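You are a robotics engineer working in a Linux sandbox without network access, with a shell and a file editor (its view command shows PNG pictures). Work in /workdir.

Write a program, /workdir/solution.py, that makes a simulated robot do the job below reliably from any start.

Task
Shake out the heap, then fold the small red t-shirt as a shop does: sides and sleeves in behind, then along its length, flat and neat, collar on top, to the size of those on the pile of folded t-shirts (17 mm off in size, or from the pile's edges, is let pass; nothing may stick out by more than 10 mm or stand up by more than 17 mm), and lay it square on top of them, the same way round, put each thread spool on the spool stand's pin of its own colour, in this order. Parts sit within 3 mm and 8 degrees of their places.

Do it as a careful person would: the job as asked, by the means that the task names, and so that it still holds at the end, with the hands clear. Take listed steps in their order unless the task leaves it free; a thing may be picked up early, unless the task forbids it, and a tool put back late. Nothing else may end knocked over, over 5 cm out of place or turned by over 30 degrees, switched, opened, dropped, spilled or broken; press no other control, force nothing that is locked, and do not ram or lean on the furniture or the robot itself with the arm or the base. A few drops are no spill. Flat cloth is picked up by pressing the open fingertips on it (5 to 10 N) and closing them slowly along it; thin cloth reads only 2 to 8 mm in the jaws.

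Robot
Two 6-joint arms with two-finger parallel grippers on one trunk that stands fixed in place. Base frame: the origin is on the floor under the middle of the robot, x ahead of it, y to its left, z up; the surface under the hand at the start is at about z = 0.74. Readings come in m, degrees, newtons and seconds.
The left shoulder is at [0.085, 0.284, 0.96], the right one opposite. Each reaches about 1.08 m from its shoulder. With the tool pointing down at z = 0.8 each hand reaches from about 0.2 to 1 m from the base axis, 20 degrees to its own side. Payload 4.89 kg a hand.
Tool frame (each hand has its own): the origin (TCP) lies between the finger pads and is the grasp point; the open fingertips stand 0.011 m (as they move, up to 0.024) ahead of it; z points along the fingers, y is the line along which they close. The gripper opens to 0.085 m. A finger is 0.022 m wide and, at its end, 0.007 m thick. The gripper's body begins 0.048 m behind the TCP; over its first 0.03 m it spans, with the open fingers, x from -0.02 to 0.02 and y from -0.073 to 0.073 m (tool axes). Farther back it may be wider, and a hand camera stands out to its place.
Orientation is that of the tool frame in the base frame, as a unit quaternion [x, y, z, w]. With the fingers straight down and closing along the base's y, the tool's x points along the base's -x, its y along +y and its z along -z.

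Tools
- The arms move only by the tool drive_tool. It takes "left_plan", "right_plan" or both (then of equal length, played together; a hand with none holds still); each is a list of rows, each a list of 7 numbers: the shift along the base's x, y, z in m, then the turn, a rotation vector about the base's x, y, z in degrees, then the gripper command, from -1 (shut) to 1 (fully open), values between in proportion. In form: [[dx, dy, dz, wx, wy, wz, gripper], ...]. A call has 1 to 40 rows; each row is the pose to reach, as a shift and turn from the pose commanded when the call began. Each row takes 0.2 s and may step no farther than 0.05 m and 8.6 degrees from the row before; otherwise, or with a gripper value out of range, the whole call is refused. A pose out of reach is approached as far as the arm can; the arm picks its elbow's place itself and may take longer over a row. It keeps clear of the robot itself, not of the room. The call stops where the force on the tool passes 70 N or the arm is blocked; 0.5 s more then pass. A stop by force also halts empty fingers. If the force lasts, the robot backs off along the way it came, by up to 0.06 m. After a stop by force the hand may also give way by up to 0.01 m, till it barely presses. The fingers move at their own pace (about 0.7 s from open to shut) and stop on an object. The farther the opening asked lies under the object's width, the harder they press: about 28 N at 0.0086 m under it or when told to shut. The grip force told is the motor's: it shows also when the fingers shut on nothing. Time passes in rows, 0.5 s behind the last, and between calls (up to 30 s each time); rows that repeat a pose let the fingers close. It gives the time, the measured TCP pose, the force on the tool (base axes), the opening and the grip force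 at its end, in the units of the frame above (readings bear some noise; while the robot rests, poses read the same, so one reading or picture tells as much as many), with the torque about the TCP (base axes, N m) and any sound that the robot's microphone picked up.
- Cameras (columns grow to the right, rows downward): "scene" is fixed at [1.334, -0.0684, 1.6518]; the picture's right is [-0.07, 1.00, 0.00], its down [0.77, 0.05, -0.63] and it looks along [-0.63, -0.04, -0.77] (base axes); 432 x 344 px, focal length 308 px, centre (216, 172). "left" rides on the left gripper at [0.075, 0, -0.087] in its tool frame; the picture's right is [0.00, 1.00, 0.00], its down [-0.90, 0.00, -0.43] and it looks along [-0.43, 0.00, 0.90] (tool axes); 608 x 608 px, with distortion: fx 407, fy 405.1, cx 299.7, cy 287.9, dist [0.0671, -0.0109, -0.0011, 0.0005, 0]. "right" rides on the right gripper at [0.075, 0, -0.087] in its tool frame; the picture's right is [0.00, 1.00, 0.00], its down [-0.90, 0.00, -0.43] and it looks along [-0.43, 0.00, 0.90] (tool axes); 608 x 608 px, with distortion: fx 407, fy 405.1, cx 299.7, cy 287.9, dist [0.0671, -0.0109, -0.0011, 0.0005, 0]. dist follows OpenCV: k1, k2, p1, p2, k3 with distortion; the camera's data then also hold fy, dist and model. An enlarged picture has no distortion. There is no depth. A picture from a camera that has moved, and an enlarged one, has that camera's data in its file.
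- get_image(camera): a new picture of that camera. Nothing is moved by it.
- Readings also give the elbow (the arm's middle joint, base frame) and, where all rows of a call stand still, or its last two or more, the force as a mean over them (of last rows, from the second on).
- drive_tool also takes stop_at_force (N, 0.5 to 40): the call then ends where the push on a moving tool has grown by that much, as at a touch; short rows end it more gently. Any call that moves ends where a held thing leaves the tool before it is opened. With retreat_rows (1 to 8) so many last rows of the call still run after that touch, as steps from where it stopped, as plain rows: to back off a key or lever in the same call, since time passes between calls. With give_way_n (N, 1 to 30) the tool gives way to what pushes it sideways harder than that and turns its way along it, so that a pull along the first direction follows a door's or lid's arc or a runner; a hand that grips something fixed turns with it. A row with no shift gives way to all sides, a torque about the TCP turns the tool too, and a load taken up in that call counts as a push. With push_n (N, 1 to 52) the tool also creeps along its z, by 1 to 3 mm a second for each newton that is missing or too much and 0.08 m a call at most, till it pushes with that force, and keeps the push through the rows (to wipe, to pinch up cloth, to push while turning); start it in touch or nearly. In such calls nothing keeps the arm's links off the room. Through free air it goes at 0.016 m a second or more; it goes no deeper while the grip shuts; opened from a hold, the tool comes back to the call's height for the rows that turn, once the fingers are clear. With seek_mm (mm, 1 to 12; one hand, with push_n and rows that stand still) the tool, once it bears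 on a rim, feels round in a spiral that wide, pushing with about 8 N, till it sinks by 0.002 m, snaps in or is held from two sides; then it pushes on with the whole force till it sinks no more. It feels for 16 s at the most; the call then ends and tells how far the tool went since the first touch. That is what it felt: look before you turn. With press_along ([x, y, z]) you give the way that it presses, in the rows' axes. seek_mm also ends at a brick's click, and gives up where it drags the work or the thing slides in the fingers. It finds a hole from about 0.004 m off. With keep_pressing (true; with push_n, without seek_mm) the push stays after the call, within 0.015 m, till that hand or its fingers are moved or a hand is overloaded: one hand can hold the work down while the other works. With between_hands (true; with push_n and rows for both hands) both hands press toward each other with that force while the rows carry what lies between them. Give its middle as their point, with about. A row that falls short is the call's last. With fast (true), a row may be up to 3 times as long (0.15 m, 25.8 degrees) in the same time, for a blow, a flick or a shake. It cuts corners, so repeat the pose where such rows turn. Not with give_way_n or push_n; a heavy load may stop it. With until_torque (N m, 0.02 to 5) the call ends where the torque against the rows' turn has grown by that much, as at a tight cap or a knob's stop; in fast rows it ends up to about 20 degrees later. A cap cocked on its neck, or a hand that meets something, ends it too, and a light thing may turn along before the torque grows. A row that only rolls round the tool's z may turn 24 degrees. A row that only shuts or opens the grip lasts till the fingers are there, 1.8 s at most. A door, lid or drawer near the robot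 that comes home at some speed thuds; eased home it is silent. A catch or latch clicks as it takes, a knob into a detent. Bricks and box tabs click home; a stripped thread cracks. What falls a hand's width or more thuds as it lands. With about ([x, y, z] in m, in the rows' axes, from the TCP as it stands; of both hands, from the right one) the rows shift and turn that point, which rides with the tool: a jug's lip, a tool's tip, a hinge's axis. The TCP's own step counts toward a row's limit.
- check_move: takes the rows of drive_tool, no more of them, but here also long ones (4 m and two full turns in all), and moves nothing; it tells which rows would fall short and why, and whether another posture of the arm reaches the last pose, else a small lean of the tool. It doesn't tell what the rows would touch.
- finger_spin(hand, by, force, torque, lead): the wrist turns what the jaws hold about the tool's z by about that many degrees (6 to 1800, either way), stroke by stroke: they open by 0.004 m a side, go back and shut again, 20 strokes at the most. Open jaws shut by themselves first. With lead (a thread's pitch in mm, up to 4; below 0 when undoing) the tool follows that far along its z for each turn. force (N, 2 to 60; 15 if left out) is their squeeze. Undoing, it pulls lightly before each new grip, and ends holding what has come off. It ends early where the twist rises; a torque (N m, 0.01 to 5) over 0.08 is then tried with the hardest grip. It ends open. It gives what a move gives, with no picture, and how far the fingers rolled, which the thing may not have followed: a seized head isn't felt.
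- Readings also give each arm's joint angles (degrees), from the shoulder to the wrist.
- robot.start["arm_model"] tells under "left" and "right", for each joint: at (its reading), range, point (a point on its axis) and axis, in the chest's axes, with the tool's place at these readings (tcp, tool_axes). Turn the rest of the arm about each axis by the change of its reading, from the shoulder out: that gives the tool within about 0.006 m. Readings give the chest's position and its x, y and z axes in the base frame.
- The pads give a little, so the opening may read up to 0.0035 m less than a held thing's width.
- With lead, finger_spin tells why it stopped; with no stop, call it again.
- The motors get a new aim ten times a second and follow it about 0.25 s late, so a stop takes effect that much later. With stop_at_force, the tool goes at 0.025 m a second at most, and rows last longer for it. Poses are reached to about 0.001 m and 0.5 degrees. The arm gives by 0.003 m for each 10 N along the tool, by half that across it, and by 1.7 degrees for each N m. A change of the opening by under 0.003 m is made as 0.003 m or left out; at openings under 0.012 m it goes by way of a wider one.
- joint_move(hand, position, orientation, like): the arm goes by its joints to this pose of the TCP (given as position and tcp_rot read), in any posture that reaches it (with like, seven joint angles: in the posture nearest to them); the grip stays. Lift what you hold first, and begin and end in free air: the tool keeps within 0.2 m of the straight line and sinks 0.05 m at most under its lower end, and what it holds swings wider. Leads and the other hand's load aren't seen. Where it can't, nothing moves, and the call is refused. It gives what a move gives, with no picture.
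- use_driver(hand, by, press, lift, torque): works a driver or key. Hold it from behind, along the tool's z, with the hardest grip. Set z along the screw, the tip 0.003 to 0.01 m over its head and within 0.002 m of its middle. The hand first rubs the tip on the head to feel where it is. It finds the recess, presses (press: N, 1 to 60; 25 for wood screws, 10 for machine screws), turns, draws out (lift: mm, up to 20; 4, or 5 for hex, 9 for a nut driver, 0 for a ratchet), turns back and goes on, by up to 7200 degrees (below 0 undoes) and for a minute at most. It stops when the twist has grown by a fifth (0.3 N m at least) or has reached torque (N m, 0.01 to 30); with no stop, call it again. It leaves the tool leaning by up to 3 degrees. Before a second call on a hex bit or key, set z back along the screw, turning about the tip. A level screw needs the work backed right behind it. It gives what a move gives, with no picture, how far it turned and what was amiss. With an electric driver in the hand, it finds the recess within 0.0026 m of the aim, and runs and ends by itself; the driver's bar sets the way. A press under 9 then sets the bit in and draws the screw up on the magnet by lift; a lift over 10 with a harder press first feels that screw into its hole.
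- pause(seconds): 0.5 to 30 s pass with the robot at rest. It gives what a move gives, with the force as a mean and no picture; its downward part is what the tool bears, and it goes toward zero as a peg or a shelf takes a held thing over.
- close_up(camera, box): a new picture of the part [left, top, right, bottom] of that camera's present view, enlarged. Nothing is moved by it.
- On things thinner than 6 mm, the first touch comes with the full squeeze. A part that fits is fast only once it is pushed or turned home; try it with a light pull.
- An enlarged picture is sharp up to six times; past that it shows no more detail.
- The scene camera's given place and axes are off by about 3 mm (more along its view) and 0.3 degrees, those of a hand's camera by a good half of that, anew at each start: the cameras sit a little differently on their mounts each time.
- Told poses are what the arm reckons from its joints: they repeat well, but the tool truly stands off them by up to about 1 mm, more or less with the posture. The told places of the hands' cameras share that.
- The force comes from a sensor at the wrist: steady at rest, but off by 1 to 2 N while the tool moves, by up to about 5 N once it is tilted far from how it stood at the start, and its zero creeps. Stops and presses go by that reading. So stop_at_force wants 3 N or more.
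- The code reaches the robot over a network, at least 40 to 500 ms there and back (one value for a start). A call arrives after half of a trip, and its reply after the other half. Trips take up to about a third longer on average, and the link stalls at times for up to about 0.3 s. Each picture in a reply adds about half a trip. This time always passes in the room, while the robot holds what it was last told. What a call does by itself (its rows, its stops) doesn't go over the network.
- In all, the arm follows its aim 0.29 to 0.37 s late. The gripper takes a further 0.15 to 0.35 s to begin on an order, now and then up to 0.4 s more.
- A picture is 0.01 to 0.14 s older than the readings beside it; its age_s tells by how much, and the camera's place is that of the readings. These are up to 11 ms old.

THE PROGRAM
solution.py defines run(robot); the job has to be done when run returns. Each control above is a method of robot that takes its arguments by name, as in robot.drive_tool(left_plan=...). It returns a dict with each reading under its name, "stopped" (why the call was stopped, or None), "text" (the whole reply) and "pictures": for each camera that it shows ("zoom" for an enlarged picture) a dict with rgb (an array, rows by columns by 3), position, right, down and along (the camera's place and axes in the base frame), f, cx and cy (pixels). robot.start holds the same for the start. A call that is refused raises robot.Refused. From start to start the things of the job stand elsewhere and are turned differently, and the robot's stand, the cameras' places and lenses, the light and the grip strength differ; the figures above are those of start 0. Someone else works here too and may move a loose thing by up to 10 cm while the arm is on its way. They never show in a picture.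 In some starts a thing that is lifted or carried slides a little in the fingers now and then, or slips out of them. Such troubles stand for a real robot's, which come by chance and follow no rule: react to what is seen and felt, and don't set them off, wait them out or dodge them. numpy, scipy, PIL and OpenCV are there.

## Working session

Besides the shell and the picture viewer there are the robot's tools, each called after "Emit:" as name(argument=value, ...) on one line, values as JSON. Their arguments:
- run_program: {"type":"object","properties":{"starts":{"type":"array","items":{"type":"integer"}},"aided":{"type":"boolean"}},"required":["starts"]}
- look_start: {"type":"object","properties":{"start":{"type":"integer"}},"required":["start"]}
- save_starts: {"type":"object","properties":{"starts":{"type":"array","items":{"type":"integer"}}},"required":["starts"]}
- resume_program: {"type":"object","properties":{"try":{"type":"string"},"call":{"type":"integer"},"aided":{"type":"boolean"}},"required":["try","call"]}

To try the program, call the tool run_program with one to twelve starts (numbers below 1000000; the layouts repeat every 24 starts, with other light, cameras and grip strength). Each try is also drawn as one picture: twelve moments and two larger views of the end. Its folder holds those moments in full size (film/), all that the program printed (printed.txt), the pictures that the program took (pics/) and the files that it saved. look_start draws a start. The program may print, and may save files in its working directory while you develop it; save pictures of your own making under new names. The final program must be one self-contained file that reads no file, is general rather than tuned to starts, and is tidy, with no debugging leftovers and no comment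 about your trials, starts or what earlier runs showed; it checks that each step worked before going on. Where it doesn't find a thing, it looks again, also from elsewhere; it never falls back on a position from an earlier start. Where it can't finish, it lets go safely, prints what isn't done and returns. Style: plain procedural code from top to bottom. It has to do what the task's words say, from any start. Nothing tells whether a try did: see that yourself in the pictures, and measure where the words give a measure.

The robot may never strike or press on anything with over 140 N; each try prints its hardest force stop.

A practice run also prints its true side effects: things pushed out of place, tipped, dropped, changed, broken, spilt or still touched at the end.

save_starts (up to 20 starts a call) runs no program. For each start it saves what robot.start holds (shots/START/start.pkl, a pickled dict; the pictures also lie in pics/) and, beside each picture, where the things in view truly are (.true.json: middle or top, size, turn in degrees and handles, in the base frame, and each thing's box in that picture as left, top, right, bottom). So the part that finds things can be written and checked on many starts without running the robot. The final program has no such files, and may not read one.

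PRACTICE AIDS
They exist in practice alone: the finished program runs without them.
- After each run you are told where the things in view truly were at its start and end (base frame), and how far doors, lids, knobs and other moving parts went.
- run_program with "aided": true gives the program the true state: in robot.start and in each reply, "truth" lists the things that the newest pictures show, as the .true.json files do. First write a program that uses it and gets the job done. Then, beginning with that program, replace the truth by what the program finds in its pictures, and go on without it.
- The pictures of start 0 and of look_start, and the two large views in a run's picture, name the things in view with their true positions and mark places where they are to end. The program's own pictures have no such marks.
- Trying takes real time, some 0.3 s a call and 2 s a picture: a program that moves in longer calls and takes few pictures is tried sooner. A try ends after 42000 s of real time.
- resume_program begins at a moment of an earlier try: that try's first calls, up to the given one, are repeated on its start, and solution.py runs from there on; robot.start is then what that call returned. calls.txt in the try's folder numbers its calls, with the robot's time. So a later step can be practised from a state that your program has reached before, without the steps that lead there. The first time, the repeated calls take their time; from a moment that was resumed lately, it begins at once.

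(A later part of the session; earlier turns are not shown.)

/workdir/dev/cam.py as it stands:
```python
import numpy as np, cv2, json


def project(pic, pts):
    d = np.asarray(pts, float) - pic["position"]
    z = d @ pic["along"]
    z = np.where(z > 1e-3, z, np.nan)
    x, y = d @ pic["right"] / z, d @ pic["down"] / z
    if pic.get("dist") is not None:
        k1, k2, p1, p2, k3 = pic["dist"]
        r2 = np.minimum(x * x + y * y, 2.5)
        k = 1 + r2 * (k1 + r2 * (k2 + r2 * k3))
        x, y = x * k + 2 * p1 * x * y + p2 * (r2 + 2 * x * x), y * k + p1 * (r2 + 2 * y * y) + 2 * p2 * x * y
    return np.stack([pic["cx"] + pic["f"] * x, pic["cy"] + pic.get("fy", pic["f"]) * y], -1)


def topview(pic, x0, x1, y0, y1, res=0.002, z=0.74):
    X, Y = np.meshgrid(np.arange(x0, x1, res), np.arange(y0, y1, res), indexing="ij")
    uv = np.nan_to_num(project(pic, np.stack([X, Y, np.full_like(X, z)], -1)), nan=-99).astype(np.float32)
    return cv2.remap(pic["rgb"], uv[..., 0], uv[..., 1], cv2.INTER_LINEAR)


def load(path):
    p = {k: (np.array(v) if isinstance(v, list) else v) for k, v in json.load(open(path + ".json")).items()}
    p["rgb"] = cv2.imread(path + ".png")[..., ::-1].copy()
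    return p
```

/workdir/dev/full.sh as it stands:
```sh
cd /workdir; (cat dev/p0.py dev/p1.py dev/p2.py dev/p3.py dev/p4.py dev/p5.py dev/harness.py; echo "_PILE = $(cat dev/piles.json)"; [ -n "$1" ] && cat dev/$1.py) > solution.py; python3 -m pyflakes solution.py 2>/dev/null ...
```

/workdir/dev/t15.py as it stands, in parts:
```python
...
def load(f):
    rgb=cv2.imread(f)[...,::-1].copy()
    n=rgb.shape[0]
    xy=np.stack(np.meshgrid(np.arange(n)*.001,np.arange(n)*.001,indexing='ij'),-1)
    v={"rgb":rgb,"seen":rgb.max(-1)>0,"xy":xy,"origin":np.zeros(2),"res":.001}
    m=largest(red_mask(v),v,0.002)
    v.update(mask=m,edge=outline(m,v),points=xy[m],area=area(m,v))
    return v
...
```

```bash
cd /workdir && ls runs | tail -30; grep -n "other arm" -r runs/02*/log.txt | cut -c1-500; grep -n "short by" -r runs/02[13]*/log.txt | cut -c1-420 | head -40
```

```text
016_start10
017_start2
018_start5
019_start2
020_start5
021_start11
021_start12
021_start14
021_start15
021_start16
021_start17
021_start18
021_start19
021_start21
021_start22
021_start23
021_start6
022_start23
023_start0
023_start1
023_start10
023_start13
023_start2
023_start20
023_start3
023_start4
023_start5
023_start7
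023_start8
023_start9
runs/023_start0/log.txt:376:#261 drive_tool t=699.9 real=5 rows=20 l[0.7956, 0.1125, 0.9063] w=0.0304 F=[-0.2, 0.2, -0.1] r[0.9193, -0.0887, 0.9053] w=0.0304 F=[-2.7, 1.2, -0.8] left hand out of reach, approached as far as the arm can: row 20 (row 20: the arm would meet the other arm; short by 0.006 m and 1.0 degrees)
runs/023_start0/log.txt:377:#262 drive_tool t=700.9 real=1 rows=6 l[0.7961, 0.1116, 0.8955] w=0.0304 F=[-0.3, -0.1, 0.0] r[0.9199, -0.0882, 0.8684] w=0.0304 F=[-2.1, 0.7, -0.6] left hand out of reach, approached as far as the arm can: row 1 (row 1: the arm would meet the other arm; short by 0.027 m and 0.0 degrees)
runs/023_start0/log.txt:378:#263 drive_tool t=702.6 real=2 rows=3 l[0.7969, 0.1114, 0.8645] w=0.0203 F=[-0.2, -0.5, 0.1] r[0.92, -0.0881, 0.835] w=0.0203 F=[-3.3, 1.4, -0.5] left hand out of reach, approached as far as the arm can: row 1 (row 1: the arm would meet the other arm; short by 0.012 m and 0.0 degrees)
runs/023_start0/log.txt:380:#264 drive_tool t=704.3 real=2 rows=5 l[0.7971, 0.1106, 0.8544] w=0.0151 F=[-0.1, 0.0, 0.3] r[0.9189, -0.0892, 0.8264] w=0.0304 F=[-2.7, 0.6, -0.1] left hand out of reach, approached as far as the arm can: row 1 (row 1: the arm would meet the other arm; short by 0.025 m and 0.0 degrees) right hand out of reach, approached as far as the arm can: row 1 (row 1: the arm would meet the other arm; short by 0.031 m and 0.0 degrees)
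runs/023_start0/log.txt:381:#265 drive_tool t=705.9 real=2 rows=2 l[0.7973, 0.1104, 0.8439] w=0.0151 F=[0.0, 0.2, 0.1] r[0.9177, -0.0884, 0.8179] w=0.0151 F=[-2.3, 1.4, 0.5] left hand out of reach, approached as far as the arm can: row 1 (row 1: the arm would meet the other arm; short by 0.035 m and 0.0 degrees) right hand out of reach, approached as far as the arm can: row 1 (row 1: the arm would meet the other arm; short by 0.021 m and 0.0 degrees)
runs/023_start20/log.txt:228:#159 drive_tool t=391.1 real=27 rows=37 l[0.4007, -0.1624, 0.7913] w=0.0034 F=[-0.4, 0.4, 0.4] r[0.6113, -0.1753, 0.7987] w=0.0030 F=[0.4, 0.7, -0.8] left hand out of reach, approached as far as the arm can: row 5 (row 5: the arm would meet the other arm; short by 0.008 m and 3.0 degrees)
runs/023_start20/log.txt:229:#160 drive_tool t=392.0 real=12 rows=22 l[0.3933, -0.164, 0.8106] w=0.0034 F=[0.4, 0.6, 0.3] r[0.604, -0.1803, 0.8055] w=0.0030 F=[0.3, 0.6, -0.1] right hand out of reach, approached as far as the arm can: row 1 (row 1: the arm would meet the other arm; short by 0.018 m and 5.0 degrees)
runs/023_start20/log.txt:230:#161 drive_tool t=393.1 real=16 rows=27 l[0.3873, -0.1701, 0.8398] w=0.0034 F=[0.4, 0.4, 0.4] r[0.5892, -0.1971, 0.8219] w=0.0030 F=[0.6, 0.3, -1.3] right hand out of reach, approached as far as the arm can: row 2 (row 2: the arm would meet the other arm; short by 0.022 m and 7.0 degrees)
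runs/023_start3/log.txt:79:#54 drive_tool t=124.9 real=36 rows=9 l[0.958, 0.024, 0.8298] w=0.0020 F=[-0.7, -0.2, 1.0] r[0.6749, 0.0297, 0.8899] w=0.0025 F=[0.3, -1.1, -0.3] right hand out of reach, approached as far as the arm can: row 4 (row 4: the arm would meet the other arm; short by 0.012 m and 0.0 degrees)
runs/021_start17/log.txt:138:#96 drive_tool t=256.2 real=33 rows=4 r[0.3579, -0.3516, 0.8285] w=0.0300 F=[1.3, 0.5, 0.1] right hand out of reach, approached as far as the arm can: row 2 (row 2: the arm would meet the robot's body; short by 0.004 m and 0.0 degrees)
runs/021_start19/log.txt:117:#80 drive_tool t=222.6 real=2 rows=5 l[0.4502, 0.3266, 1.1164] w=0.0296 F=[-0.1, -0.1, -0.1] r[0.6585, -0.1165, 1.2493] w=0.0300 F=[-0.1, -0.2, 1.1] right hand out of reach, approached as far as the arm can: row 4 (row 4: joint 3 at its end (1 is at the shoulder); short by 0.016 m and 0.0 degrees)
runs/021_start19/log.txt:147:#102 drive_tool t=278.6 real=20 rows=5 l[0.7535, 0.0436, 1.1762] w=0.0300 F=[-0.3, -0.4, 0.3] left hand out of reach, approached as far as the arm can: row 4 (row 4: joint 3 at its end (1 is at the shoulder); short by 0.005 m and 0.0 degrees)
runs/021_start22/log.txt:138:#96 drive_tool t=266.4 real=32 rows=4 r[0.4588, -0.4166, 0.8282] w=0.0300 F=[0.4, -0.3, -0.4] right hand out of reach, approached as far as the arm can: row 2 (row 2: the arm would meet the robot's body; short by 0.012 m and 0.0 degrees)
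runs/023_start0/log.txt:228:#151 drive_tool t=406.2 real=33 rows=5 r[0.799, -0.3377, 1.2463] w=0.0299 F=[-1.1, -0.7, 0.9] right hand out of reach, approached as far as the arm can: row 4 (row 4: joint 3 at its end (1 is at the shoulder); short by 0.034 m and 0.0 degrees)
runs/023_start0/log.txt:376:#261 drive_tool t=699.9 real=5 rows=20 l[0.7956, 0.1125, 0.9063] w=0.0304 F=[-0.2, 0.2, -0.1] r[0.9193, -0.0887, 0.9053] w=0.0304 F=[-2.7, 1.2, -0.8] left hand out of reach, approached as far as the arm can: row 20 (row 20: the arm would meet the other arm; short by 0.006 m and 1.0 degrees)
runs/023_start0/log.txt:377:#262 drive_tool t=700.9 real=1 rows=6 l[0.7961, 0.1116, 0.8955] w=0.0304 F=[-0.3, -0.1, 0.0] r[0.9199, -0.0882, 0.8684] w=0.0304 F=[-2.1, 0.7, -0.6] left hand out of reach, approached as far as the arm can: row 1 (row 1: the arm would meet the other arm; short by 0.027 m and 0.0 degrees)
runs/023_start0/log.txt:378:#263 drive_tool t=702.6 real=2 rows=3 l[0.7969, 0.1114, 0.8645] w=0.0203 F=[-0.2, -0.5, 0.1] r[0.92, -0.0881, 0.835] w=0.0203 F=[-3.3, 1.4, -0.5] left hand out of reach, approached as far as the arm can: row 1 (row 1: the arm would meet the other arm; short by 0.012 m and 0.0 degrees)
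runs/023_start0/log.txt:380:#264 drive_tool t=704.3 real=2 rows=5 l[0.7971, 0.1106, 0.8544] w=0.0151 F=[-0.1, 0.0, 0.3] r[0.9189, -0.0892, 0.8264] w=0.0304 F=[-2.7, 0.6, -0.1] left hand out of reach, approached as far as the arm can: row 1 (row 1: the arm would meet the other arm; short by 0.025 m and 0.0 degrees) right hand out of reach, approached as far as the arm can: row 1 (row 1: the arm would meet the other ar
runs/023_start0/log.txt:381:#265 drive_tool t=705.9 real=2 rows=2 l[0.7973, 0.1104, 0.8439] w=0.0151 F=[0.0, 0.2, 0.1] r[0.9177, -0.0884, 0.8179] w=0.0151 F=[-2.3, 1.4, 0.5] left hand out of reach, approached as far as the arm can: row 1 (row 1: the arm would meet the other arm; short by 0.035 m and 0.0 degrees) right hand out of reach, approached as far as the arm can: row 1 (row 1: the arm would meet the other arm;
runs/023_start0/log.txt:419:#292 drive_tool t=772.6 real=3 rows=5 l[0.45, 0.3366, 1.117] w=0.0304 F=[-0.1, 0.3, 0.2] r[0.68, -0.1361, 1.2343] w=0.0304 F=[-1.7, -0.5, -0.1] right hand out of reach, approached as far as the arm can: row 4 (row 4: joint 3 at its end (1 is at the shoulder); short by 0.031 m and 0.0 degrees)
runs/023_start1/log.txt:139:#96 drive_tool t=273.6 real=77 rows=4 r[0.4119, -0.5096, 0.8287] w=0.0304 F=[-0.7, 0.9, -0.2] right hand out of reach, approached as far as the arm can: row 2 (row 2: the arm would meet the robot's body; short by 0.009 m and 0.0 degrees)
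runs/023_start1/log.txt:359:#258 drive_tool t=717.9 real=3 rows=5 l[0.45, 0.2524, 1.1166] w=0.0295 F=[0.4, 0.2, 0.5] r[0.7232, -0.1992, 1.2379] w=0.0304 F=[-0.3, 0.0, -0.4] right hand out of reach, approached as far as the arm can: row 4 (row 4: joint 3 at its end (1 is at the shoulder); short by 0.031 m and 0.0 degrees)
runs/023_start10/log.txt:139:#96 drive_tool t=234.6 real=47 rows=4 r[0.4492, -0.3858, 0.8277] w=0.0301 F=[2.5, 0.8, -1.8] right hand out of reach, approached as far as the arm can: row 2 (row 2: the arm would meet the robot's body; short by 0.01 m and 0.0 degrees)
runs/023_start10/log.txt:366:#257 drive_tool t=661.8 real=40 rows=4 r[0.4493, -0.3861, 0.8294] w=0.0301 F=[1.7, 1.1, -1.2] right hand out of reach, approached as far as the arm can: row 2 (row 2: the arm would meet the robot's body; short by 0.01 m and 0.0 degrees)
runs/023_start13/log.txt:186:#128 drive_tool t=369.9 real=29 rows=5 l[0.7637, 0.2804, 1.2684] w=0.0300 F=[-0.2, 0.0, 0.1] left hand out of reach, approached as far as the arm can: row 4 (row 4: joint 3 at its end (1 is at the shoulder); short by 0.012 m and 0.0 degrees)
runs/023_start13/log.txt:355:#250 drive_tool t=725.2 real=3 rows=5 l[0.4492, 0.4656, 1.1163] w=0.0296 F=[-0.3, -0.4, -0.3] r[0.6237, 0.0026, 1.24] w=0.0304 F=[-0.4, 0.4, 0.3] right hand out of reach, approached as far as the arm can: row 4 (row 4: joint 3 at its end (1 is at the shoulder); short by 0.028 m and 0.0 degrees)
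runs/023_start13/log.txt:363:#256 drive_tool t=738.8 real=2 rows=5 l[0.4503, 0.4671, 1.1169] w=0.0304 F=[-0.3, -0.1, -0.2] r[0.6292, 0.006, 1.2472] w=0.0296 F=[-0.4, 0.2, 0.0] right hand out of reach, approached as far as the arm can: row 4 (row 4: joint 3 at its end (1 is at the shoulder); short by 0.024 m and 0.0 degrees)
runs/023_start2/log.txt:139:#96 drive_tool t=225.4 real=37 rows=4 r[0.3617, -0.3501, 0.8289] w=0.0295 F=[0.5, 0.4, 0.6] right hand out of reach, approached as far as the arm can: row 2 (row 2: the arm would meet the robot's body; short by 0.003 m and 0.0 degrees)
runs/023_start2/log.txt:365:#255 drive_tool t=617.7 real=58 rows=4 r[0.3615, -0.3489, 0.8298] w=0.0305 F=[0.0, 1.0, 0.3] right hand out of reach, approached as far as the arm can: row 2 (row 2: the arm would meet the robot's body; short by 0.003 m and 0.0 degrees)
runs/023_start20/log.txt:228:#159 drive_tool t=391.1 real=27 rows=37 l[0.4007, -0.1624, 0.7913] w=0.0034 F=[-0.4, 0.4, 0.4] r[0.6113, -0.1753, 0.7987] w=0.0030 F=[0.4, 0.7, -0.8] left hand out of reach, approached as far as the arm can: row 5 (row 5: the arm would meet the other arm; short by 0.008 m and 3.0 degrees)
runs/023_start20/log.txt:229:#160 drive_tool t=392.0 real=12 rows=22 l[0.3933, -0.164, 0.8106] w=0.0034 F=[0.4, 0.6, 0.3] r[0.604, -0.1803, 0.8055] w=0.0030 F=[0.3, 0.6, -0.1] right hand out of reach, approached as far as the arm can: row 1 (row 1: the arm would meet the other arm; short by 0.018 m and 5.0 degrees)
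runs/023_start20/log.txt:230:#161 drive_tool t=393.1 real=16 rows=27 l[0.3873, -0.1701, 0.8398] w=0.0034 F=[0.4, 0.4, 0.4] r[0.5892, -0.1971, 0.8219] w=0.0030 F=[0.6, 0.3, -1.3] right hand out of reach, approached as far as the arm can: row 2 (row 2: the arm would meet the other arm; short by 0.022 m and 7.0 degrees)
runs/023_start20/log.txt:232:#163 drive_tool t=397.1 real=7 rows=31 l[0.4249, -0.0751, 0.9339] w=0.0315 F=[-0.3, 0.1, 0.7] r[0.6117, -0.227, 0.9441] w=0.0319 F=[0.0, 0.0, -0.8] right hand out of reach, approached as far as the arm can: row 7 (row 7: joint 6 at its end (1 is at the shoulder); short by 0.011 m and 8.0 degrees)
runs/023_start3/log.txt:79:#54 drive_tool t=124.9 real=36 rows=9 l[0.958, 0.024, 0.8298] w=0.0020 F=[-0.7, -0.2, 1.0] r[0.6749, 0.0297, 0.8899] w=0.0025 F=[0.3, -1.1, -0.3] right hand out of reach, approached as far as the arm can: row 4 (row 4: the arm would meet the other arm; short by 0.012 m and 0.0 degrees)
runs/023_start3/log.txt:90:#61 drive_tool t=137.2 real=2 rows=5 l[0.4493, 0.3898, 1.117] w=0.0300 F=[0.4, 0.1, -0.1] r[0.7341, -0.1375, 1.2424] w=0.0295 F=[0.1, -0.2, -0.1] right hand out of reach, approached as far as the arm can: row 4 (row 4: joint 3 at its end (1 is at the shoulder); short by 0.033 m and 0.0 degrees)
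runs/023_start3/log.txt:96:#65 drive_tool t=147.2 real=2 rows=5 l[0.4501, 0.3895, 1.1168] w=0.0300 F=[-0.2, 0.3, -0.1] r[0.7221, -0.1057, 1.2562] w=0.0305 F=[-0.3, -0.6, -0.3] right hand out of reach, approached as far as the arm can: row 4 (row 4: joint 3 at its end (1 is at the shoulder); short by 0.022 m and 0.0 degrees)
runs/023_start3/log.txt:134:#90 drive_tool t=223.7 real=2 rows=5 l[0.4504, 0.3886, 1.1157] w=0.0305 F=[0.3, 0.2, 0.3] r[0.7065, -0.1164, 1.2661] w=0.0300 F=[-0.7, -0.5, -0.3] right hand out of reach, approached as far as the arm can: row 4 (row 4: joint 3 at its end (1 is at the shoulder); short by 0.009 m and 0.0 degrees)
runs/023_start3/log.txt:142:#96 drive_tool t=235.1 real=2 rows=5 l[0.4499, 0.3898, 1.1168] w=0.0300 F=[0.4, -0.5, 0.2] r[0.7175, -0.1203, 1.2437] w=0.0300 F=[0.0, -0.4, -0.3] right hand out of reach, approached as far as the arm can: row 4 (row 4: joint 3 at its end (1 is at the shoulder); short by 0.03 m and 0.0 degrees)
runs/023_start4/log.txt:139:#96 drive_tool t=257.1 real=65 rows=4 r[0.4326, -0.4841, 0.8283] w=0.0300 F=[1.2, 0.3, 0.1] right hand out of reach, approached as far as the arm can: row 2 (row 2: the arm would meet the robot's body; short by 0.009 m and 0.0 degrees)
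runs/023_start4/log.txt:375:#269 drive_tool t=760.4 real=2 rows=5 l[0.4503, 0.3062, 1.1496] w=0.0296 F=[0.3, 0.6, -0.9] r[0.6257, -0.1317, 1.2881] w=0.0300 F=[-1.2, 0.7, -0.3] right hand out of reach, approached as far as the arm can: row 5 (row 5: joint 3 at its end (1 is at the shoulder); short by 0.011 m and 0.0 degrees)
runs/023_start5/log.txt:138:#96 drive_tool t=231.2 real=51 rows=4 r[0.3916, -0.3617, 0.8286] w=0.0299 F=[-0.4, 0.3, -0.4] right hand out of reach, approached as far as the arm can: row 2 (row 2: the arm would meet the robot's body; short by 0.005 m and 0.0 degrees)
runs/023_start5/log.txt:372:#268 drive_tool t=682.5 real=3 rows=5 l[0.45, 0.458, 1.1503] w=0.0299 F=[0.4, -0.5, -0.7] r[0.5379, 0.0122, 1.2889] w=0.0304 F=[0.9, 0.9, 0.0] right hand out of reach, approached as far as the arm can: row 5 (row 5: joint 3 at its end (1 is at the shoulder); short by 0.011 m and 0.0 degrees)
runs/023_start7/log.txt:384:#273 drive_tool t=663.1 real=3 rows=5 l[0.4506, 0.3421, 1.1491] w=0.0305 F=[-0.1, -0.6, -0.8] r[0.5861, -0.0671, 1.2946] w=0.0300 F=[0.0, 0.5, 0.5] right hand out of reach, approached as far as the arm can: row 5 (row 5: joint 3 at its end (1 is at the shoulder); short by 0.005 m and 0.0 degrees) stops so far: 1, the hardest at 70 N
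runs/023_start8/log.txt:346:#245 drive_tool t=720.3 real=3 rows=5 l[0.4504, 0.3686, 1.1171] w=0.0301 F=[0.5, 1.3, 0.3] r[0.7078, -0.1991, 1.2308] w=0.0304 F=[-1.0, -0.2, 0.6] right hand out of reach, approached as far as the arm can: row 4 (row 4: joint 3 at its end (1 is at the shoulder); short by 0.035 m and 0.0 degrees)
runs/023_start8/log.txt:354:#251 drive_tool t=732.9 real=2 rows=5 l[0.4492, 0.3682, 1.1167] w=0.0304 F=[0.7, 0.9, 0.7] r[0.7079, -0.1989, 1.2446] w=0.0301 F=[-0.4, -0.5, 0.4] right hand out of reach, approached as far as the arm can: row 4 (row 4: joint 3 at its end (1 is at the shoulder); short by 0.023 m and 0.0 degrees)
```

```bash
cd /workdir && python3 - <<'E'
import pickle,json,glob
f=sorted(glob.glob('shots/*/start.pkl'))[0]
s=pickle.load(open(f,'rb'))
print(f); print(json.dumps(s['arm_model'],indent=0,default=str).replace('\n',' '))
E
cat dev/fake2.py; cat dev/rs.py; cat dev/sum.sh
```

```text
shots/0/start.pkl
{ "left": { "at": [ -10.59, 1.05, 0.0, 95.15, 96.2, 89.99, -10.59 ], "range": [ [ -170.0, 170.0 ], [ -95.0, 112.0 ], [ 0.0, 0.0 ], [ 2.0, 164.0 ], [ -66.0, 273.0 ], [ -170.0, 170.0 ], [ -175.0, 175.0 ] ], "point": [ [ 0.06, 0.42, 0.0 ], [ 0.0854, 0.2843, 0.0 ], [ 0.0854, 0.2843, 0.0 ], [ 0.069, 0.4145, 0.4249 ], [ 0.452, 0.4861, 0.3826 ], [ 0.4754, 0.3613, 0.3826 ], [ 0.5736, 0.3797, 0.2826 ] ], "axis": [ [ 0.0, 0.0, -1.0 ], [ -0.1837, 0.983, 0.0 ], [ 0.0, 0.0, 0.0 ], [ -0.1837, 0.983, 0.0 ], [ 0.1837, -0.983, 0.0 ], [ 0.983, 0.1837, -0.0001 ], [ 0.0001, 0.0002, 1.0 ] ], "slides": [ false, false, false, false, false, false, false ], "tcp": [ 0.5736, 0.3796, 0.1405 ], "tool_axes": [ [ -1.0, 0.0, 0.0001 ], [ 0.0, 1.0, -0.0002 ], [ -0.0001, -0.0002, -1.0 ] ] }, "right": { "at": [ 15.0, 5.69, 0.0, 90.3, 95.96, 90.01, 14.99 ], "range": [ [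 -170.0, 170.0 ], [ -95.0, 112.0 ], [ 0.0, 0.0 ], [ 2.0, 164.0 ], [ -66.0, 273.0 ], [ -170.0, 170.0 ], [ -175.0, 175.0 ] ], "point": [ [ 0.06, -0.42, 0.0 ], [ 0.0243, -0.2867, 0.0 ], [ 0.0243, -0.2867, 0.0 ], [ 0.0989, -0.4023, 0.4229 ], [ 0.4755, -0.3014, 0.382 ], [ 0.4426, -0.1787, 0.382 ], [ 0.5391, -0.1529, 0.2819 ] ], "axis": [ [ 0.0, 0.0, 1.0 ], [ -0.2588, 0.9659, 0.0 ], [ 0.0, 0.0, 0.0 ], [ -0.2588, 0.9659, 0.0 ], [ 0.2588, -0.9659, 0.0 ], [ -0.9659, -0.2588, 0.0006 ], [ -0.0005, -0.0003, -1.0 ] ], "slides": [ false, false, false, false, false, false, false ], "tcp": [ 0.5391, -0.1529, 0.1399 ], "tool_axes": [ [ -1.0, -0.0002, 0.0005 ], [ -0.0002, 1.0, -0.0003 ], [ -0.0005, -0.0003, -1.0 ] ] } }
"""Dry run with the shirt's shape chosen by the step that looks at it."""
import sys,os,inspect,traceback,numpy as np,cv2
sys.path.insert(0,'/workdir/dev'); from fake import Fake
from cam import project
src=open('/workdir/solution.py').read(); os.makedirs('/tmp/fake',exist_ok=True); os.chdir('/tmp/fake')
for n in map(int,sys.argv[1:]):
    g={}; exec(compile(src,'/workdir/solution.py','exec'),g); f=Fake(n); f.pile=g['_PILE'][str(n)]
    if os.path.exists('log.txt'): os.remove('log.txt')
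    R={}
    def stub():
        b=[x for x in f.truth if 'board' in x['name']][0]['centre']; lo,hi=g['_COR'][n]; px,py,pa=f.pile
        room=g['find_table'](); room.update(near=b[0]-0.225,right=lo,left=hi,rest={'left':g['pose']((0.45,0.4),1.05),'right':g['pose']((0.45,min(py,-.35)),1.1)},pile=np.array([px,py]),collar=np.array([max(b[0]-0.2,0.345),min((lo+hi)/2,hi-0.25)]))
        room['stack']=dict(centre=room['pile'],u=g['along'](pa),v=g['along'](pa+90),length=0.218,width=0.18); R.update(room); return room
    g['survey']=stub; g['look_at_pile']=lambda room:None; g['put_spools']=lambda room:None
    old=f.get_image; S={'stack':0}
    def gi(camera):
        out=old(camera)
        if camera=='scene': return out
        st=inspect.stack(); names=[x.function for x in st]; who=names[names.index('look_at_shirt')+1]; fr=st[names.index('look_at_shirt')+1].frame
        p=out['pictures'][camera]; im=np.zeros((608,608,3),np.uint8)+np.array([150,170,150],np.uint8); c=R['collar']; z=0.743; pr=None
        H=np.array([[0.015,0],[0,0.05],[0.045,0.15],[0.105,0.245],[0.185,0.2],[0.18,0.162],[0.44,0.162]]); full=np.vstack([H,H[::-1]*[1,-1]])
        rect=lambda a,b,w:np.array([[a,-w],[a,w],[b,w],[b,-w]])
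        pile=R['stack']; A=np.array([pile['u'],pile['v']])
        if who=='do_shirt' and not S['stack']: P=np.array([x for x in f.truth if 'red t-' in x['name']][0]['corners'])[:,:2]
        elif who=='drag_out': P=np.array([[0,0.02],[0.08,-0.02],[0.14,-0.24],[0,-0.2]])+[min(R['near']+0.4,0.85),c[1]+0.1]
        elif who=='shake_out': P=rect(0,0.33,0.16)+c
        elif who in('lay_flat','free_sleeves'): P=full+c
        elif who=='draw_left' or (who=='fold_side' and fr.f_locals['own']=='left'): P=np.c_[full[:,0],np.minimum(full[:,1],0.09)]+c+[0,0.12*(who=='draw_left')]
        elif who=='fold_side' : P=rect(0,0.445,0.09)+c+[0,.12]
        elif who=='take_off_pile' and 'spot' in fr.f_locals: P=rect(0,0.42,0.1)+c
        elif who in('fold_length','stack_up'): P=rect(0,0.225,0.09)+c+[0,.12]
        else:
            S['stack']+=who=='look_at_stack'; off=np.array([0,0.04 if S['stack']<3 else [0.012,-0.011,0][S['stack']%3]]); z=0.796
            P=(rect(-.112,.112,.09)+off)@A+pile['centre']; pr=(rect(-.1,-.04,.055)+off)@A+pile['centre']
        cv2.fillPoly(im,[project(p,np.c_[P,np.full(len(P),z)]).astype(np.int32)],(190,80,70))
        if pr is not None: cv2.fillPoly(im,[project(p,np.c_[pr,np.full(4,z)]).astype(np.int32)],(230,230,220))
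        p['rgb']=im; return out
    f.get_image=gi
    try: g['run'](f); print(n,'ok',f.st['time_s'],[l.strip()[:40] for l in open('log.txt') if l.startswith(('SPOILED','PUSH'))])
    except Exception: print(n); traceback.print_exc(limit=-3)
# rs.py BODY "variant" run_start:call ...   -> solution.py for resume
import sys,re,subprocess
body,variant,moments=sys.argv[1],sys.argv[2],sys.argv[3:]
rooms=[]
for m in moments:
    d,call=m.split(':')
    txt=open(f'runs/{d}/log.txt').read()
    room=re.search(r'^room (\{.*?\}\})$',txt,re.S|re.M).group(1)
    t=float(open(f'runs/{d}/calls.txt').read().split('\n')[int(call)-1].split()[1])
    rooms.append(f'({t}, "{m}", {room})')
src=''.join(open(f'dev/{n}.py').read() for n in ('p0','p1','p2','p3','p4','p5','harness'))
src+=f'\nfrom numpy import array\n_ROOMS = [{",".join(rooms)}]\nVARIANT = dict({variant})\n'
src+='''
def run(r):
    r.start.setdefault("chest position", [0, 0, 0.96])
    r.start["pictures"] = r.get_image(camera="scene")["pictures"]
    setup(r)
    t, name, room = min(_ROOMS, key=lambda x: abs(x[0] - r.start["time_s"]))
    V.update(VARIANT)
    V.update(VARIANT.get("by", {}).get(name, {}))
    log("VARIANT", name, V)
    try:
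        body(room)
    except Stuck as why:
        log("SPOILED", why)
'''
src+=open(f'dev/{body}.py').read()
open('solution.py','w').write(src)
import ast; ast.parse(src)
cd /workdir; python3 - "$@" <<'P'
import sys,glob,re
for d in sorted(glob.glob('runs/%s_*'%sys.argv[1]),key=lambda d:int(re.findall(r'\d+',d)[-1])):
    out=[]
    for l in open(d+'/log.txt'):
        l=re.sub(r'\s+',' ',l.strip())
        if l.startswith('STEPS'): out.append(''.join(w[0].upper() if w=='heaped' else w[0] for w in re.findall(r"'(\w+)'",l)))
        elif l.startswith('packet'): n=[float(x) for x in re.findall(r'-?\d+\.?\d*(?:e-?\+?\d+)?',l)]; out.append('pk%dx%d'%(n[0]*1000,n[1]*1000))
        elif l.startswith('SPOILED'): out.append('!'+l[8:].replace('the shirt ','')[:34])
        elif l.startswith('PUSH'): out.append('push')
        elif l.startswith('GOOD'): out.append('GOOD')
        elif l.startswith('VARIANT'): out.append(l[8:60])
        elif l.startswith('RESULT'):
            m=re.search(r'size \[ ?(\d+)\.? +(\d+)\.?\] over (\[.*?\]) creases (\d+)',l); out.append('%sx%s%sc%s'%(m[1],m[2],m[3].replace(' ',''),m[4]))
    print(re.findall(r'\d+',d)[-1],' '.join(out))
P
```

```bash
cd /workdir && cat dev/fake.py | head -60; sed -n 70,82p runs/023_start3/log.txt | cut -c1-400; ls runs/023_start3 | head -20; sed -n 50,56p runs/023_start3/calls.txt | cut -c1-600
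```

```text
"""Dry run of solution.py against a kinematic stub, to catch slips before a slow try."""
import sys,pickle,json,os,numpy as np,cv2
from scipy.spatial.transform import Rotation as R
class Refused(Exception): pass
class Fake:
    Refused=Refused
    def __init__(s,n):
        s.start=pickle.load(open(f'/workdir/shots/{n}/start.pkl','rb'))
        s.truth=json.load(open(f'/workdir/shots/{n}/pics/000_scene.true.json'))['things']
        s.start['truth']=s.truth
        s.st={k:v for k,v in s.start.items() if k not in('pictures','arm_model')}
        s.poly=None
    def drive_tool(s,**kw):
        lim=(0.15,25.8) if kw.get('fast') else (0.05,8.6)
        for h in('left','right'):
            pl=kw.get(h+'_plan')
            if not pl: continue
            json.dumps(pl); assert 1<=len(pl)<=40
            prev=np.zeros(7)
            for i,row in enumerate(np.array(pl)):
                if np.linalg.norm(row[:3]-prev[:3])>lim[0]+1e-9 or np.degrees((R.from_rotvec(row[3:6],degrees=True)*R.from_rotvec(prev[3:6],degrees=True).inv()).magnitude())>lim[1]: raise Refused(f'row {i} too long {row-prev}')
                prev=row
            s.st[h+'_position']=list(np.round(np.array(s.st[h+'_position'])+prev[:3],4))
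            s.st[h+'_tcp_rot']=list((R.from_rotvec(prev[3:6],degrees=True)*R.from_quat(s.st[h+'_tcp_rot'])).as_quat())
            s.st[h+'_width']=max(0.0035,(prev[6]+1)*0.0425)
        s.st['time_s']=round(s.st['time_s']+0.2*len(kw.get('left_plan') or kw.get('right_plan'))+0.7,1)
        return dict(s.st,pictures={})
    def check_move(s,**kw): return dict(text='ok',pictures={})
    def pause(s,**kw): return dict(s.st,pictures={})
    def close_up(s,**kw): return dict(s.st,pictures={'zoom':s.start['pictures']['scene']})
    def get_image(s,camera):
        if camera=='scene': return dict(s.st,pictures=s.start['pictures'])
        p=dict(s.start['pictures'][camera]); r=R.from_quat(s.st[camera+'_tcp_rot'])
        p['position']=np.array(s.st[camera+'_position'])+r.apply([0.075,0,-0.087]); p['right']=r.apply([0,1,0]); p['down']=r.apply([-0.903,0,-0.43]); p['along']=r.apply([-0.43,0,0.903])
        im=np.zeros((608,608,3),np.uint8)+np.array([150,170,150],np.uint8)
        b=[x for x in s.truth if 'board' in x['name']][0]['centre']; near,yc=b[0]-0.225,b[1]-0.39; cx=max(near+0.03,0.36)
        sh=[x for x in s.truth if 'red t-' in x['name']][0]
        s.k=getattr(s,'k',0)+1
        if s.k==1: P=np.array(sh['corners'])[:,:2]
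        elif s.k==2: P=np.array([[0,0.02],[0.05,-0.02],[0.1,-0.24],[0,-0.2]])+[min(near+0.4,0.85),yc+0.1]
        else:
            H=np.array([[0.015,0],[0,0.05],[0.045,0.15],[0.105,0.245],[0.185,0.2],[0.18,0.162],[0.44,0.162]]); P=np.vstack([H,H[::-1]*[1,-1]])+[cx-(0.06 if s.k==3 else 0),yc]
            sh['own_corners']=[[cx+.38,yc+.147,.74],[cx+.38,yc-.147,.74],[cx+.1,yc-.235,.74],[cx+.1,yc+.235,.74]]
        if s.k>3 and s.st['right_position'][1]<s.pile[1]+0.12: a=np.radians(s.pile[2]); P=np.array([[-.11,-.09],[-.11,.09],[.11,.09],[.11,-.09]])@np.array([[np.cos(a),np.sin(a)],[-np.sin(a),np.cos(a)]])+s.pile[:2]
        sys.path.insert(0,'/workdir/dev'); from cam import project
        cv2.fillPoly(im,[project(p,np.c_[P,np.full(len(P),0.743)]).astype(np.int32)],(190,80,70))
        p['rgb']=im
        return dict(s.st,pictures={camera:p})
if __name__=='__main__':
    import io,contextlib,traceback
    src=open('/workdir/solution.py').read(); os.makedirs('/tmp/fake',exist_ok=True); os.chdir('/tmp/fake')
    for n in map(int,sys.argv[1:]):
        g={}; exec(compile(src,'/workdir/solution.py','exec'),g); f=Fake(n); f.pile=g['_PILE'][str(n)]; buf=io.StringIO()
        def stub(g=g,f=f,n=n):
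            b=[x for x in f.truth if 'board' in x['name']][0]['centre']; lo,hi=g['_COR'][n]; px,py,pa=g['_PILE'][str(n)]
            room=g['find_table'](); room.update(near=b[0]-0.225,right=lo,left=hi,rest=g['pose']((0.45,0.4),1.05),pile=np.array([px,py]),collar=np.array([max(b[0]-0.2,0.345),min((lo+hi)/2,hi-0.25)]))
            room['stack']=dict(centre=room['pile'],u=g['along'](pa),v=g['along'](pa+90),length=0.218,width=0.18); return room
        g['survey']=stub; g['look_at_pile']=lambda room:None
        try:
            with contextlib.redirect_stdout(buf): g['run'](f)
#47 drive_tool t=110.0 real=1 rows=1 r[0.6715, 0.1529, 0.8441] w=0.0280 F=[-0.1, 0.2, 0.0] 
#48 drive_tool t=111.8 real=15 rows=5 r[0.6723, 0.1527, 0.7661] w=0.0280 F=[-0.7, 0.0, 3.1] 
#49 drive_tool t=114.3 real=67 rows=2 r[0.6723, 0.1526, 0.7666] w=0.0025 F=[0.0, -0.9, 2.7] 
held {'right': (0.0025, 2.7)}
#50 drive_tool t=116.1 real=43 rows=5 r[0.6729, 0.0905, 0.816] w=0.0025 F=[0.2, -1.0, -0.1] 
#51 drive_tool t=118.8 real=67 rows=6 l[0.9611, 0.0823, 0.8268] w=0.0280 F=[-0.1, -0.3, 0.9] 
#52 drive_tool t=121.2 real=60 rows=4 l[0.9611, 0.0819, 0.7673] w=0.0280 F=[0.1, 0.4, 4.7] 
#53 drive_tool t=123.1 real=46 rows=2 l[0.9612, 0.0811, 0.7678] w=0.0020 F=[-0.5, -0.3, 3.6] 
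held {'left': (0.002, 3.6)}
#54 drive_tool t=124.9 real=36 rows=9 l[0.958, 0.024, 0.8298] w=0.0020 F=[-0.7, -0.2, 1.0] r[0.6749, 0.0297, 0.8899] w=0.0025 F=[0.3, -1.1, -0.3] right hand out of reach, approached as far as the arm can: row 4 (row 4: the arm would meet the other arm; short by 0.012 m and 0.0 degrees)
#55 drive_tool t=127.0 real=31 rows=4 l[0.9578, -0.0021, 0.8944] w=0.0160 F=[-0.5, -0.3, 1.0] r[0.6744, 0.0051, 0.9565] w=0.0155 F=[-0.3, -0.8, -0.3] 
#56 drive_tool t=128.9 real=2 rows=5 l[0.9609, 0.2002, 0.9448] w=0.0000 F=[0.5, -0.4, 0.6] r[0.6747, 0.014, 0.944] w=0.0000 F=[0.0, -0.2, 0.2] 
#57 drive_tool t=132.4 real=3 rows=13 l[0.4501, 0.3895, 1.0491] w=0.0853 F=[0.3, -0.6, 0.0] r[0.7369, -0.1714, 1.2061] w=0.0853 F=[-0.1, -0.1, -0.1] 
calls.txt
film
film.png
k_7spots1.png
k_s01shake.png
k_s02hem.png
k_s03flat.png
k_s04freed.png
k_s05flat.png
k_s06freed.png
k_s07freed.png
k_s08freed.png
log.txt
pics
printed.txt
solution.py
50 116.1 s drive_tool
51 118.8 s drive_tool
52 121.2 s drive_tool
53 123.1 s drive_tool
54 124.9 s drive_tool
55 127.0 s drive_tool
56 128.9 s drive_tool
```

```bash
cd /workdir && cp dev/p1.py dev/old5_p1.py && cp dev/p2.py dev/old5_p2.py && cp dev/p0.py dev/old5_p0.py && cat > dev/clear.py <<'E'
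import numpy as np
def links(g,hand,p):
    unit,along,bearing,SIDE=g['unit'],g['along'],g['bearing'],g['SIDE']; b=g['base'][hand]; s=SIDE[hand]
    z=g['fingers'](p); wrist=p[:3]-0.242*z-b; r=np.hypot(*wrist[:2])
    heading=bearing(wrist)+s*np.degrees(np.arcsin(min(1,0.134/r))); across=np.append(along(heading+90),0); fw=np.append(along(heading),0)
    w2=wrist-0.1*unit(np.cross(z,across)); w1=w2+s*0.127*across
    a,h=w1@fw,w1[2]; d=min(np.hypot(a,h),0.816)
    ang=np.arctan2(h,a)+np.arccos(np.clip((0.425**2+d*d-0.392**2)/(2*0.425*d),-1,1))
    el=0.425*(np.cos(ang)*fw+[0,0,np.sin(ang)])
    cam=p[:3]+g['rotation'](p).apply([0.075,0,-0.095])-b
    L={'upper':(-s*0.138*across,el-s*0.138*across,0.055),'fore':(el,w1,0.04),'w1':(w1,w2,0.042),'w2':(w2-0.04*unit(wrist-w2),wrist,0.042),'w3':(wrist-0.04*z,wrist+0.17*z,0.042),'cam':(cam,cam-0.02*z,0.03)}
    return {k:(v[0]+b,v[1]+b,v[2]) for k,v in L.items()}
T=np.linspace(0,1,15)[:,None]
def clearance(g,pl,pr):
    A,B=links(g,'left',pl),links(g,'right',pr); best=(9,)
    for ka,(a0,a1,ra) in A.items():
        for kb,(b0,b1,rb) in B.items():
            d=np.linalg.norm((a0+(a1-a0)*T)[:,None]-(b0+(b1-b0)*T)[None],axis=-1).min()-ra-rb
            best=min(best,(d,ka,kb))
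    return best
E
python3 - <<'E'
s=open('/workdir/dev/fake2.py').read()
s=s.replace("    f.get_image=gi\n","""    f.get_image=gi
    from clear import clearance
    CL={}; _play=g['play']
    def play(tracks,**o):
        st=inspect.stack(); names=[x.function for x in st]
        who=[x for x in st if x.function in('drag_out','shake_out','lay_flat','free_sleeves','fold_side','draw_left','fold_length','stack_up')]
        if who and os.environ.get('CL'):
            key=who[0].function+str(who[0].frame.f_locals.get('own','')); n_=max(map(len,tracks.values()))
            for k in range(n_):
                P={h:(tracks[h][min(k,len(tracks[h])-1)] if h in tracks else g['aim'][h]) for h in('left','right')}
                c=clearance(g,P['left'],P['right']); CL[key]=min(CL.get(key,(9,)),(*c,who[0].lineno,k))
        return _play(tracks,**o)
    g['play']=play
""")
s=s.replace("    except Exception: print(n)","    except Exception: print(n)").rstrip('\n')+"\n    if CL: print('   near %.2f'%R['near'],' | '.join('%s %d %s-%s L%d r%d'%(k,v[0]*1000,*v[1:]) for k,v in CL.items() if v[0]<0.08))\n"
s=s.replace("max(b[0]-0.2,0.345)","max(b[0]-0.188-0.01*(b[0]>0.73),0.345)")
open('/workdir/dev/fake2.py','w').write(s)
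E
sh dev/full.sh; CL=1 python3 dev/fake2.py 0 3 8 11 15 16 2 9 20 13
```

```text
Done.
0 ok 399.8 ['SPOILED the shirt does not lie square on', 'PUSH [ 0.012 -0.011] -90']
   near 0.48 shake_out 73 w2-w3 L633 r24 | fold_sideleft 28 w2-w3 L801 r3 | draw_left 10 w2-w3 L820 r0 | fold_sideright 38 w3-w2 L801 r5 | fold_length 76 w3-w3 L840 r3
Done.
3 ok 399.9 ['SPOILED the shirt does not lie square on', 'PUSH [ 0.0127 -0.0097] -90']
   near 0.53 shake_out 31 w2-w3 L635 r0 | fold_sideleft 4 w2-w3 L801 r3 | draw_left 10 w2-w3 L820 r0 | fold_sideright -1 w3-w2 L801 r4 | fold_length 75 w3-w3 L840 r3
Done.
8 ok 400.4 ['SPOILED the shirt does not lie square on', 'PUSH [ 0.0132 -0.0103] -90']
   near 0.48 shake_out 0 w3-w3 L633 r1 | fold_sideleft 27 w2-w3 L801 r4 | draw_left 12 w2-w3 L820 r0 | fold_sideright 40 w3-w2 L801 r7 | fold_length 75 w3-w3 L840 r3
Done.
11 ok 398.8 ['SPOILED the shirt does not lie square on', 'PUSH [ 0.0133 -0.0102] -90']
   near 0.48 shake_out 23 w2-w3 L633 r1 | fold_sideleft 39 w2-w3 L801 r4 | draw_left 9 w2-w3 L820 r0 | fold_sideright 29 w3-w2 L801 r5 | fold_length 75 w3-w3 L840 r3
Not done: the red shirt folded on the pile, the spools on their pins (the shirt has not the pile's size).
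15 ok 1099.0 ['SPOILED the shirt does not lie square on', 'PUSH [ 0.0131 -0.0108] -90', "SPOILED the shirt has not the pile's siz", 'PUSH [ 0.0127 -0.0104] -90', "SPOILED the shirt has not the pile's siz", 'SPOILED in spread the shirt lies out of ', 'PUSH [ 0.0128 -0.0103] -90', "SPOILED the shirt has not the pile's siz", 'SPOILED in spread the shirt lies out of ', 'PUSH [ 0.013  -0.0103] -90', "SPOILED the shirt has not the pile's siz"]
   near 0.48 shake_out 77 w3-w3 L633 r1 | fold_sideleft 27 w2-w3 L801 r4 | draw_left 10 w2-w3 L820 r0 | fold_sideright 38 w3-w2 L801 r5 | fold_length 74 w3-w3 L840 r3
Done.
16 ok 398.8 ['SPOILED the shirt does not lie square on', 'PUSH [ 0.0129 -0.0101] -90']
   near 0.48 shake_out 74 w2-w3 L633 r24 | fold_sideleft 28 w2-w3 L801 r3 | draw_left 15 w2-w3 L820 r0 | fold_sideright 38 w3-w2 L801 r5 | fold_length 76 w3-w3 L840 r3
Done.
2 ok 388.0 ['SPOILED the shirt does not lie square on', 'PUSH [ 0.013  -0.0102] -90']
   near 0.28 fold_sideleft 52 w2-w3 L794 r7 | draw_left -10 w2-w3 L820 r1 | fold_length 67 w3-w3 L840 r3
Done.
9 ok 205.6 ['PUSH [ 0.0136 -0.0104] 90', 'PUSH [ 0.0128 -0.0097] -90']
   near 0.33 draw_left 53 w2-w3 L820 r0 | fold_sideright 73 w3-w2 L794 r17 | fold_length 70 w3-w3 L840 r3
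Done.
20 ok 431.6 ['SPOILED the shirt does not lie square on', 'SPOILED in spread the shirt lies out of ', 'PUSH [ 0.0126 -0.0097] -90']
   near 0.23 shake_out 61 w3-upper L633 r23 | free_sleeves 63 w3-upper L764 r17 | draw_left 69 w2-w2 L819 r1 | fold_sideright 27 w2-upper L794 r19 | fold_length 67 w3-w3 L840 r3
Done.
13 ok 394.6 ['SPOILED the shirt does not lie square on', 'PUSH [ 0.0133 -0.0109] -90']
   near 0.43 shake_out 24 w3-w3 L633 r1 | fold_sideleft 54 w2-w3 L794 r8 | draw_left -4 w2-w3 L820 r1 | fold_sideright 49 w3-w2 L801 r4 | fold_length 75 w3-w3 L840 r3
```

```bash
cd /workdir && cat dev/t17.py; cat dev/t15.py; python3 dev/t15.py 023; sh dev/sum.sh 023; sh dev/sum.sh 021
```

```text
src=open('dev/t15.py').read().split('if __name__')[0]; exec(src)
for d in sorted(glob.glob('runs/02[13]_*')):
  out=[]
  for f in sorted(glob.glob(d+'/k_s*.png')):
    if not re.search('\dflat|freed',f): continue
    s=load(f); sh=measure(s); e=s["edge"]-sh["collar"]; a,b=e@sh["u"],e@sh["v"]
    t=[]
    for side in (1,-1):
        k=np.flatnonzero((side*b>0.015)&(side*b<0.12)); i=k[a[k].argmin()]; t.append((a[i],b[i]))
    notch=a[np.abs(b-(t[0][1]+t[1][1])/2)<0.004].min()-(t[0][0]+t[1][0])/2
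    out.append('%s da%d c%d w%d n%d'%(f.split('k_s')[-1][:4],(t[0][0]-t[1][0])*1000,(t[0][1]+t[1][1])*500,(t[0][1]-t[1][1])*1000,notch*1000))
  print(d[7:].replace('_start',':'),' | '.join(out))
import glob,re,sys
exec(open('dev/p0.py').read()); exec(open('dev/p1.py').read())
def load(f):
    rgb=cv2.imread(f)[...,::-1].copy()
    n=rgb.shape[0]
    xy=np.stack(np.meshgrid(np.arange(n)*.001,np.arange(n)*.001,indexing='ij'),-1)
    v={"rgb":rgb,"seen":rgb.max(-1)>0,"xy":xy,"origin":np.zeros(2),"res":.001}
    m=largest(red_mask(v),v,0.002)
    v.update(mask=m,edge=outline(m,v),points=xy[m],area=area(m,v))
    return v
if __name__=="__main__":
  for d in sorted(glob.glob('runs/%s_*'%sys.argv[1]),key=lambda d:int(re.findall(r'\d+',d)[-1])):
    out=[]
    for tag,st in (("7spots1",(0.22,0.32,0.42)),("8one",(0.22,0.32,0.42)),("7spots-1",(0.22,0.32,0.42)),("Astrip",(0.05,0.12,0.22,0.32,0.42))):
        fs=glob.glob(d+'/k_%s.png'%tag)
        if not fs: continue
        s=load(fs[0]); sh=measure(s)
        try: out.append([int(round((side_point(s,sh,1,a)-side_point(s,sh,-1,a))@sh["v"]*1000)) for a in st])
        except Exception as e: out.append(None)
    print(d[5:],out)
023_start0 [[323, 326, 325], [244, 247, 245], [248, 250, 249], [174, 173, 173, 174, 170]]
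023_start1 [[327, 326, 326], [242, 241, 241], [249, 249, 247], [173, 174, 172, 170, 164]]
023_start2 [[323, 322, 323], [247, 246, 240], [247, 247, 245], [178, 178, 177, 177, 176]]
023_start3 [[325, 326, 325]]
023_start4 [[326, 326, 315], [235, 235, 221], [241, 238, 227], [175, 175, 169, 169, 164]]
023_start5 [[323, 325, 323], [240, 241, 233], [249, 247, 240], [172, 173, 170, 167, 159]]
023_start7 [[327, 327, 324], [232, 230, 222], [238, 231, 228], [179, 179, 174, 168, 165]]
023_start8 [[318, 316, 315], [242, 244, 240], [249, 251, 245], [174, 174, 172, 171, 164]]
023_start9 [[327, 320, 317], [241, 236, 233], [249, 248, 242], [169, 171, 171, 170, 167]]
023_start10 [[321, 321, 317], [240, 242, 230], [248, 248, 243], [177, 179, 173, 172, 167]]
023_start13 [[323, 323, 323], [246, 243, 241], [250, 250, 246], [178, 177, 176, 172, 164]]
023_start20 [[320, 319, 317], [242, 247, 244], [250, 251, 251], [184, 185, 181, 182, 180]]
0 Hdhl pk220x180 233x183[10,9,13,-2]c24 234x182[8,10,13,-3]c0 push 235x182[8,10,14,-2]c1 push 234x182[8,11,14,-1]c2 push 234x182[8,11,14,-1]c5 push 234x182[8,10,14,-1]c0 !does not lie square on the pile !in spread slipped out of the finge !in spread slipped out of the finge HhHdhhhlhhhhHdh
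1 Hdhl pk223x176 227x175[0,9,2,-3]c0 232x176[6,10,5,-4]c0 GOOD !forced Hhhhhdhhdhhdhhd
2 Hdhl pk224x183 231x189[3,5,3,-3]c0 231x183[5,6,3,-1]c0 GOOD !forced Hhhhlhhlh pk221x182 230x190[1,8,7,1]c0 233x188[2,11,5,3]c0 push 232x188[3,8,6,1]c0 GOOD
3 Hdhl !a side of is folded badly !in spread lies out of the right ha lH !does not lie flat
4 Hdhl pk223x179 226x177[5,4,4,-5]c0 230x174[10,3,0,-5]c0 GOOD !forced Hhhhhlhhhhhhhhh
5 Hdhl pk217x174 222x176[-3,9,2,-4]c0 225x176[3,8,3,-3]c0 GOOD !forced Hhhhhlhhhhlhhhh
7 Hdhl pk233x179 219x176[11,-2,-3,-3]c2 214x179[11,-6,1,-3]c5 push 223x175[4,10,1,-1]c26 !does not lie square on the pile !in spread the fingers did not get  !in spread slipped out of the finge HhhhhdHdHdhdhhh
8 Hdhl pk223x180 229x174[4,8,0,-2]c0 227x174[5,6,1,-2]c0 GOOD !forced Hhhhhhhhhlh !a side of is folded badly
9 Hdhl pk225x178 231x178[6,8,1,-1]c1 228x179[5,8,2,0]c11 GOOD !forced Hhhhhhl pk222x174 230x182[11,3,4,-1]c1 232x184[14,3,6,0]c11 push 231x184[5,10,5,1]c16 !does not lie square on the pile
10 Hdhl pk229x183 234x186[7,2,0,-4]c0 232x184[6,4,1,-4]c7 GOOD !forced Hhhhhhlhl pk223x180 235x192[11,-4,-1,5]c0 229x182[11,-1,-3,6]c0 push 229x183[5,5,-4,8]c0 push 229x183[5,5,2,2]c0 GOOD
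13 Hdhl pk214x180 226x176[4,5,0,-1]c0 231x176[8,6,0,-1]c0 GOOD !forced !in spread slipped out of the finge HhHdhhhhhlhlh !does not lie flat
20 Hdhl pk220x178 225x183[-6,4,0,-5]c0 231x188[-3,5,1,-4]c0 GOOD !forced Hhhhhlhl pk227x188 234x197[7,0,5,6]c0 230x202[6,-1,7,8]c0 !has not the pile's size
6 pk225x185 246x204[3,8,0,12]c157 233x192[3,9,1,13]c93 push 233x192[3,9,1,12]c106 push 233x192[3,9,1,12]c102 push 233x192[3,9,1,12]c102
11 pk215x177 232x171[9,8,-7,0]c0 235x169[13,6,-8,0]c0
12 pk225x186 228x185[5,1,0,-1]c0 225x183[3,2,-1,-1]c7
14 pk223x182 225x178[4,7,-2,2]c2 228x180[3,7,0,3]c6
15 pk226x177 228x181[1,2,-1,-5]c0 232x181[4,5,-2,-3]c0
16 pk223x179 227x179[4,7,2,-3]c0 235x178[9,7,2,-3]c0
17 pk226x180 222x184[1,0,4,-1]c0 222x183[1,1,3,-2]c0
18 pk220x189 241x205[9,5,9,13]c217 239x208[11,6,12,14]c200
19 !a side of is folded badly !in spread slipped out of the finge
21 pk226x184 229x183[12,-4,-2,0]c0 227x181[13,-5,0,0]c0 push 224x181[9,-4,0,0]c0 push 223x181[8,-4,0,0]c0 push 223x181[8,-4,0,0]c0
22 pk223x186 228x194[6,-2,1,9]c160 234x194[7,3,1,10]c143 push 234x193[7,3,1,9]c147 push 234x193[7,3,1,9]c123 push 234x194[7,3,1,9]c125
23 pk228x188 238x197[14,5,-3,11]c615 231x184[15,-1,-3,11]c642 !does not lie smoothly on the pile
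```

```bash
cd /workdir && python3 dev/grid.py 023 Zlast 4 380 && ls view | head
```

```text
a.png
b.png
m.png
m1.png
m19.png
m2.png
m23.png
scenes0.png
scenes1.png
top.png
```

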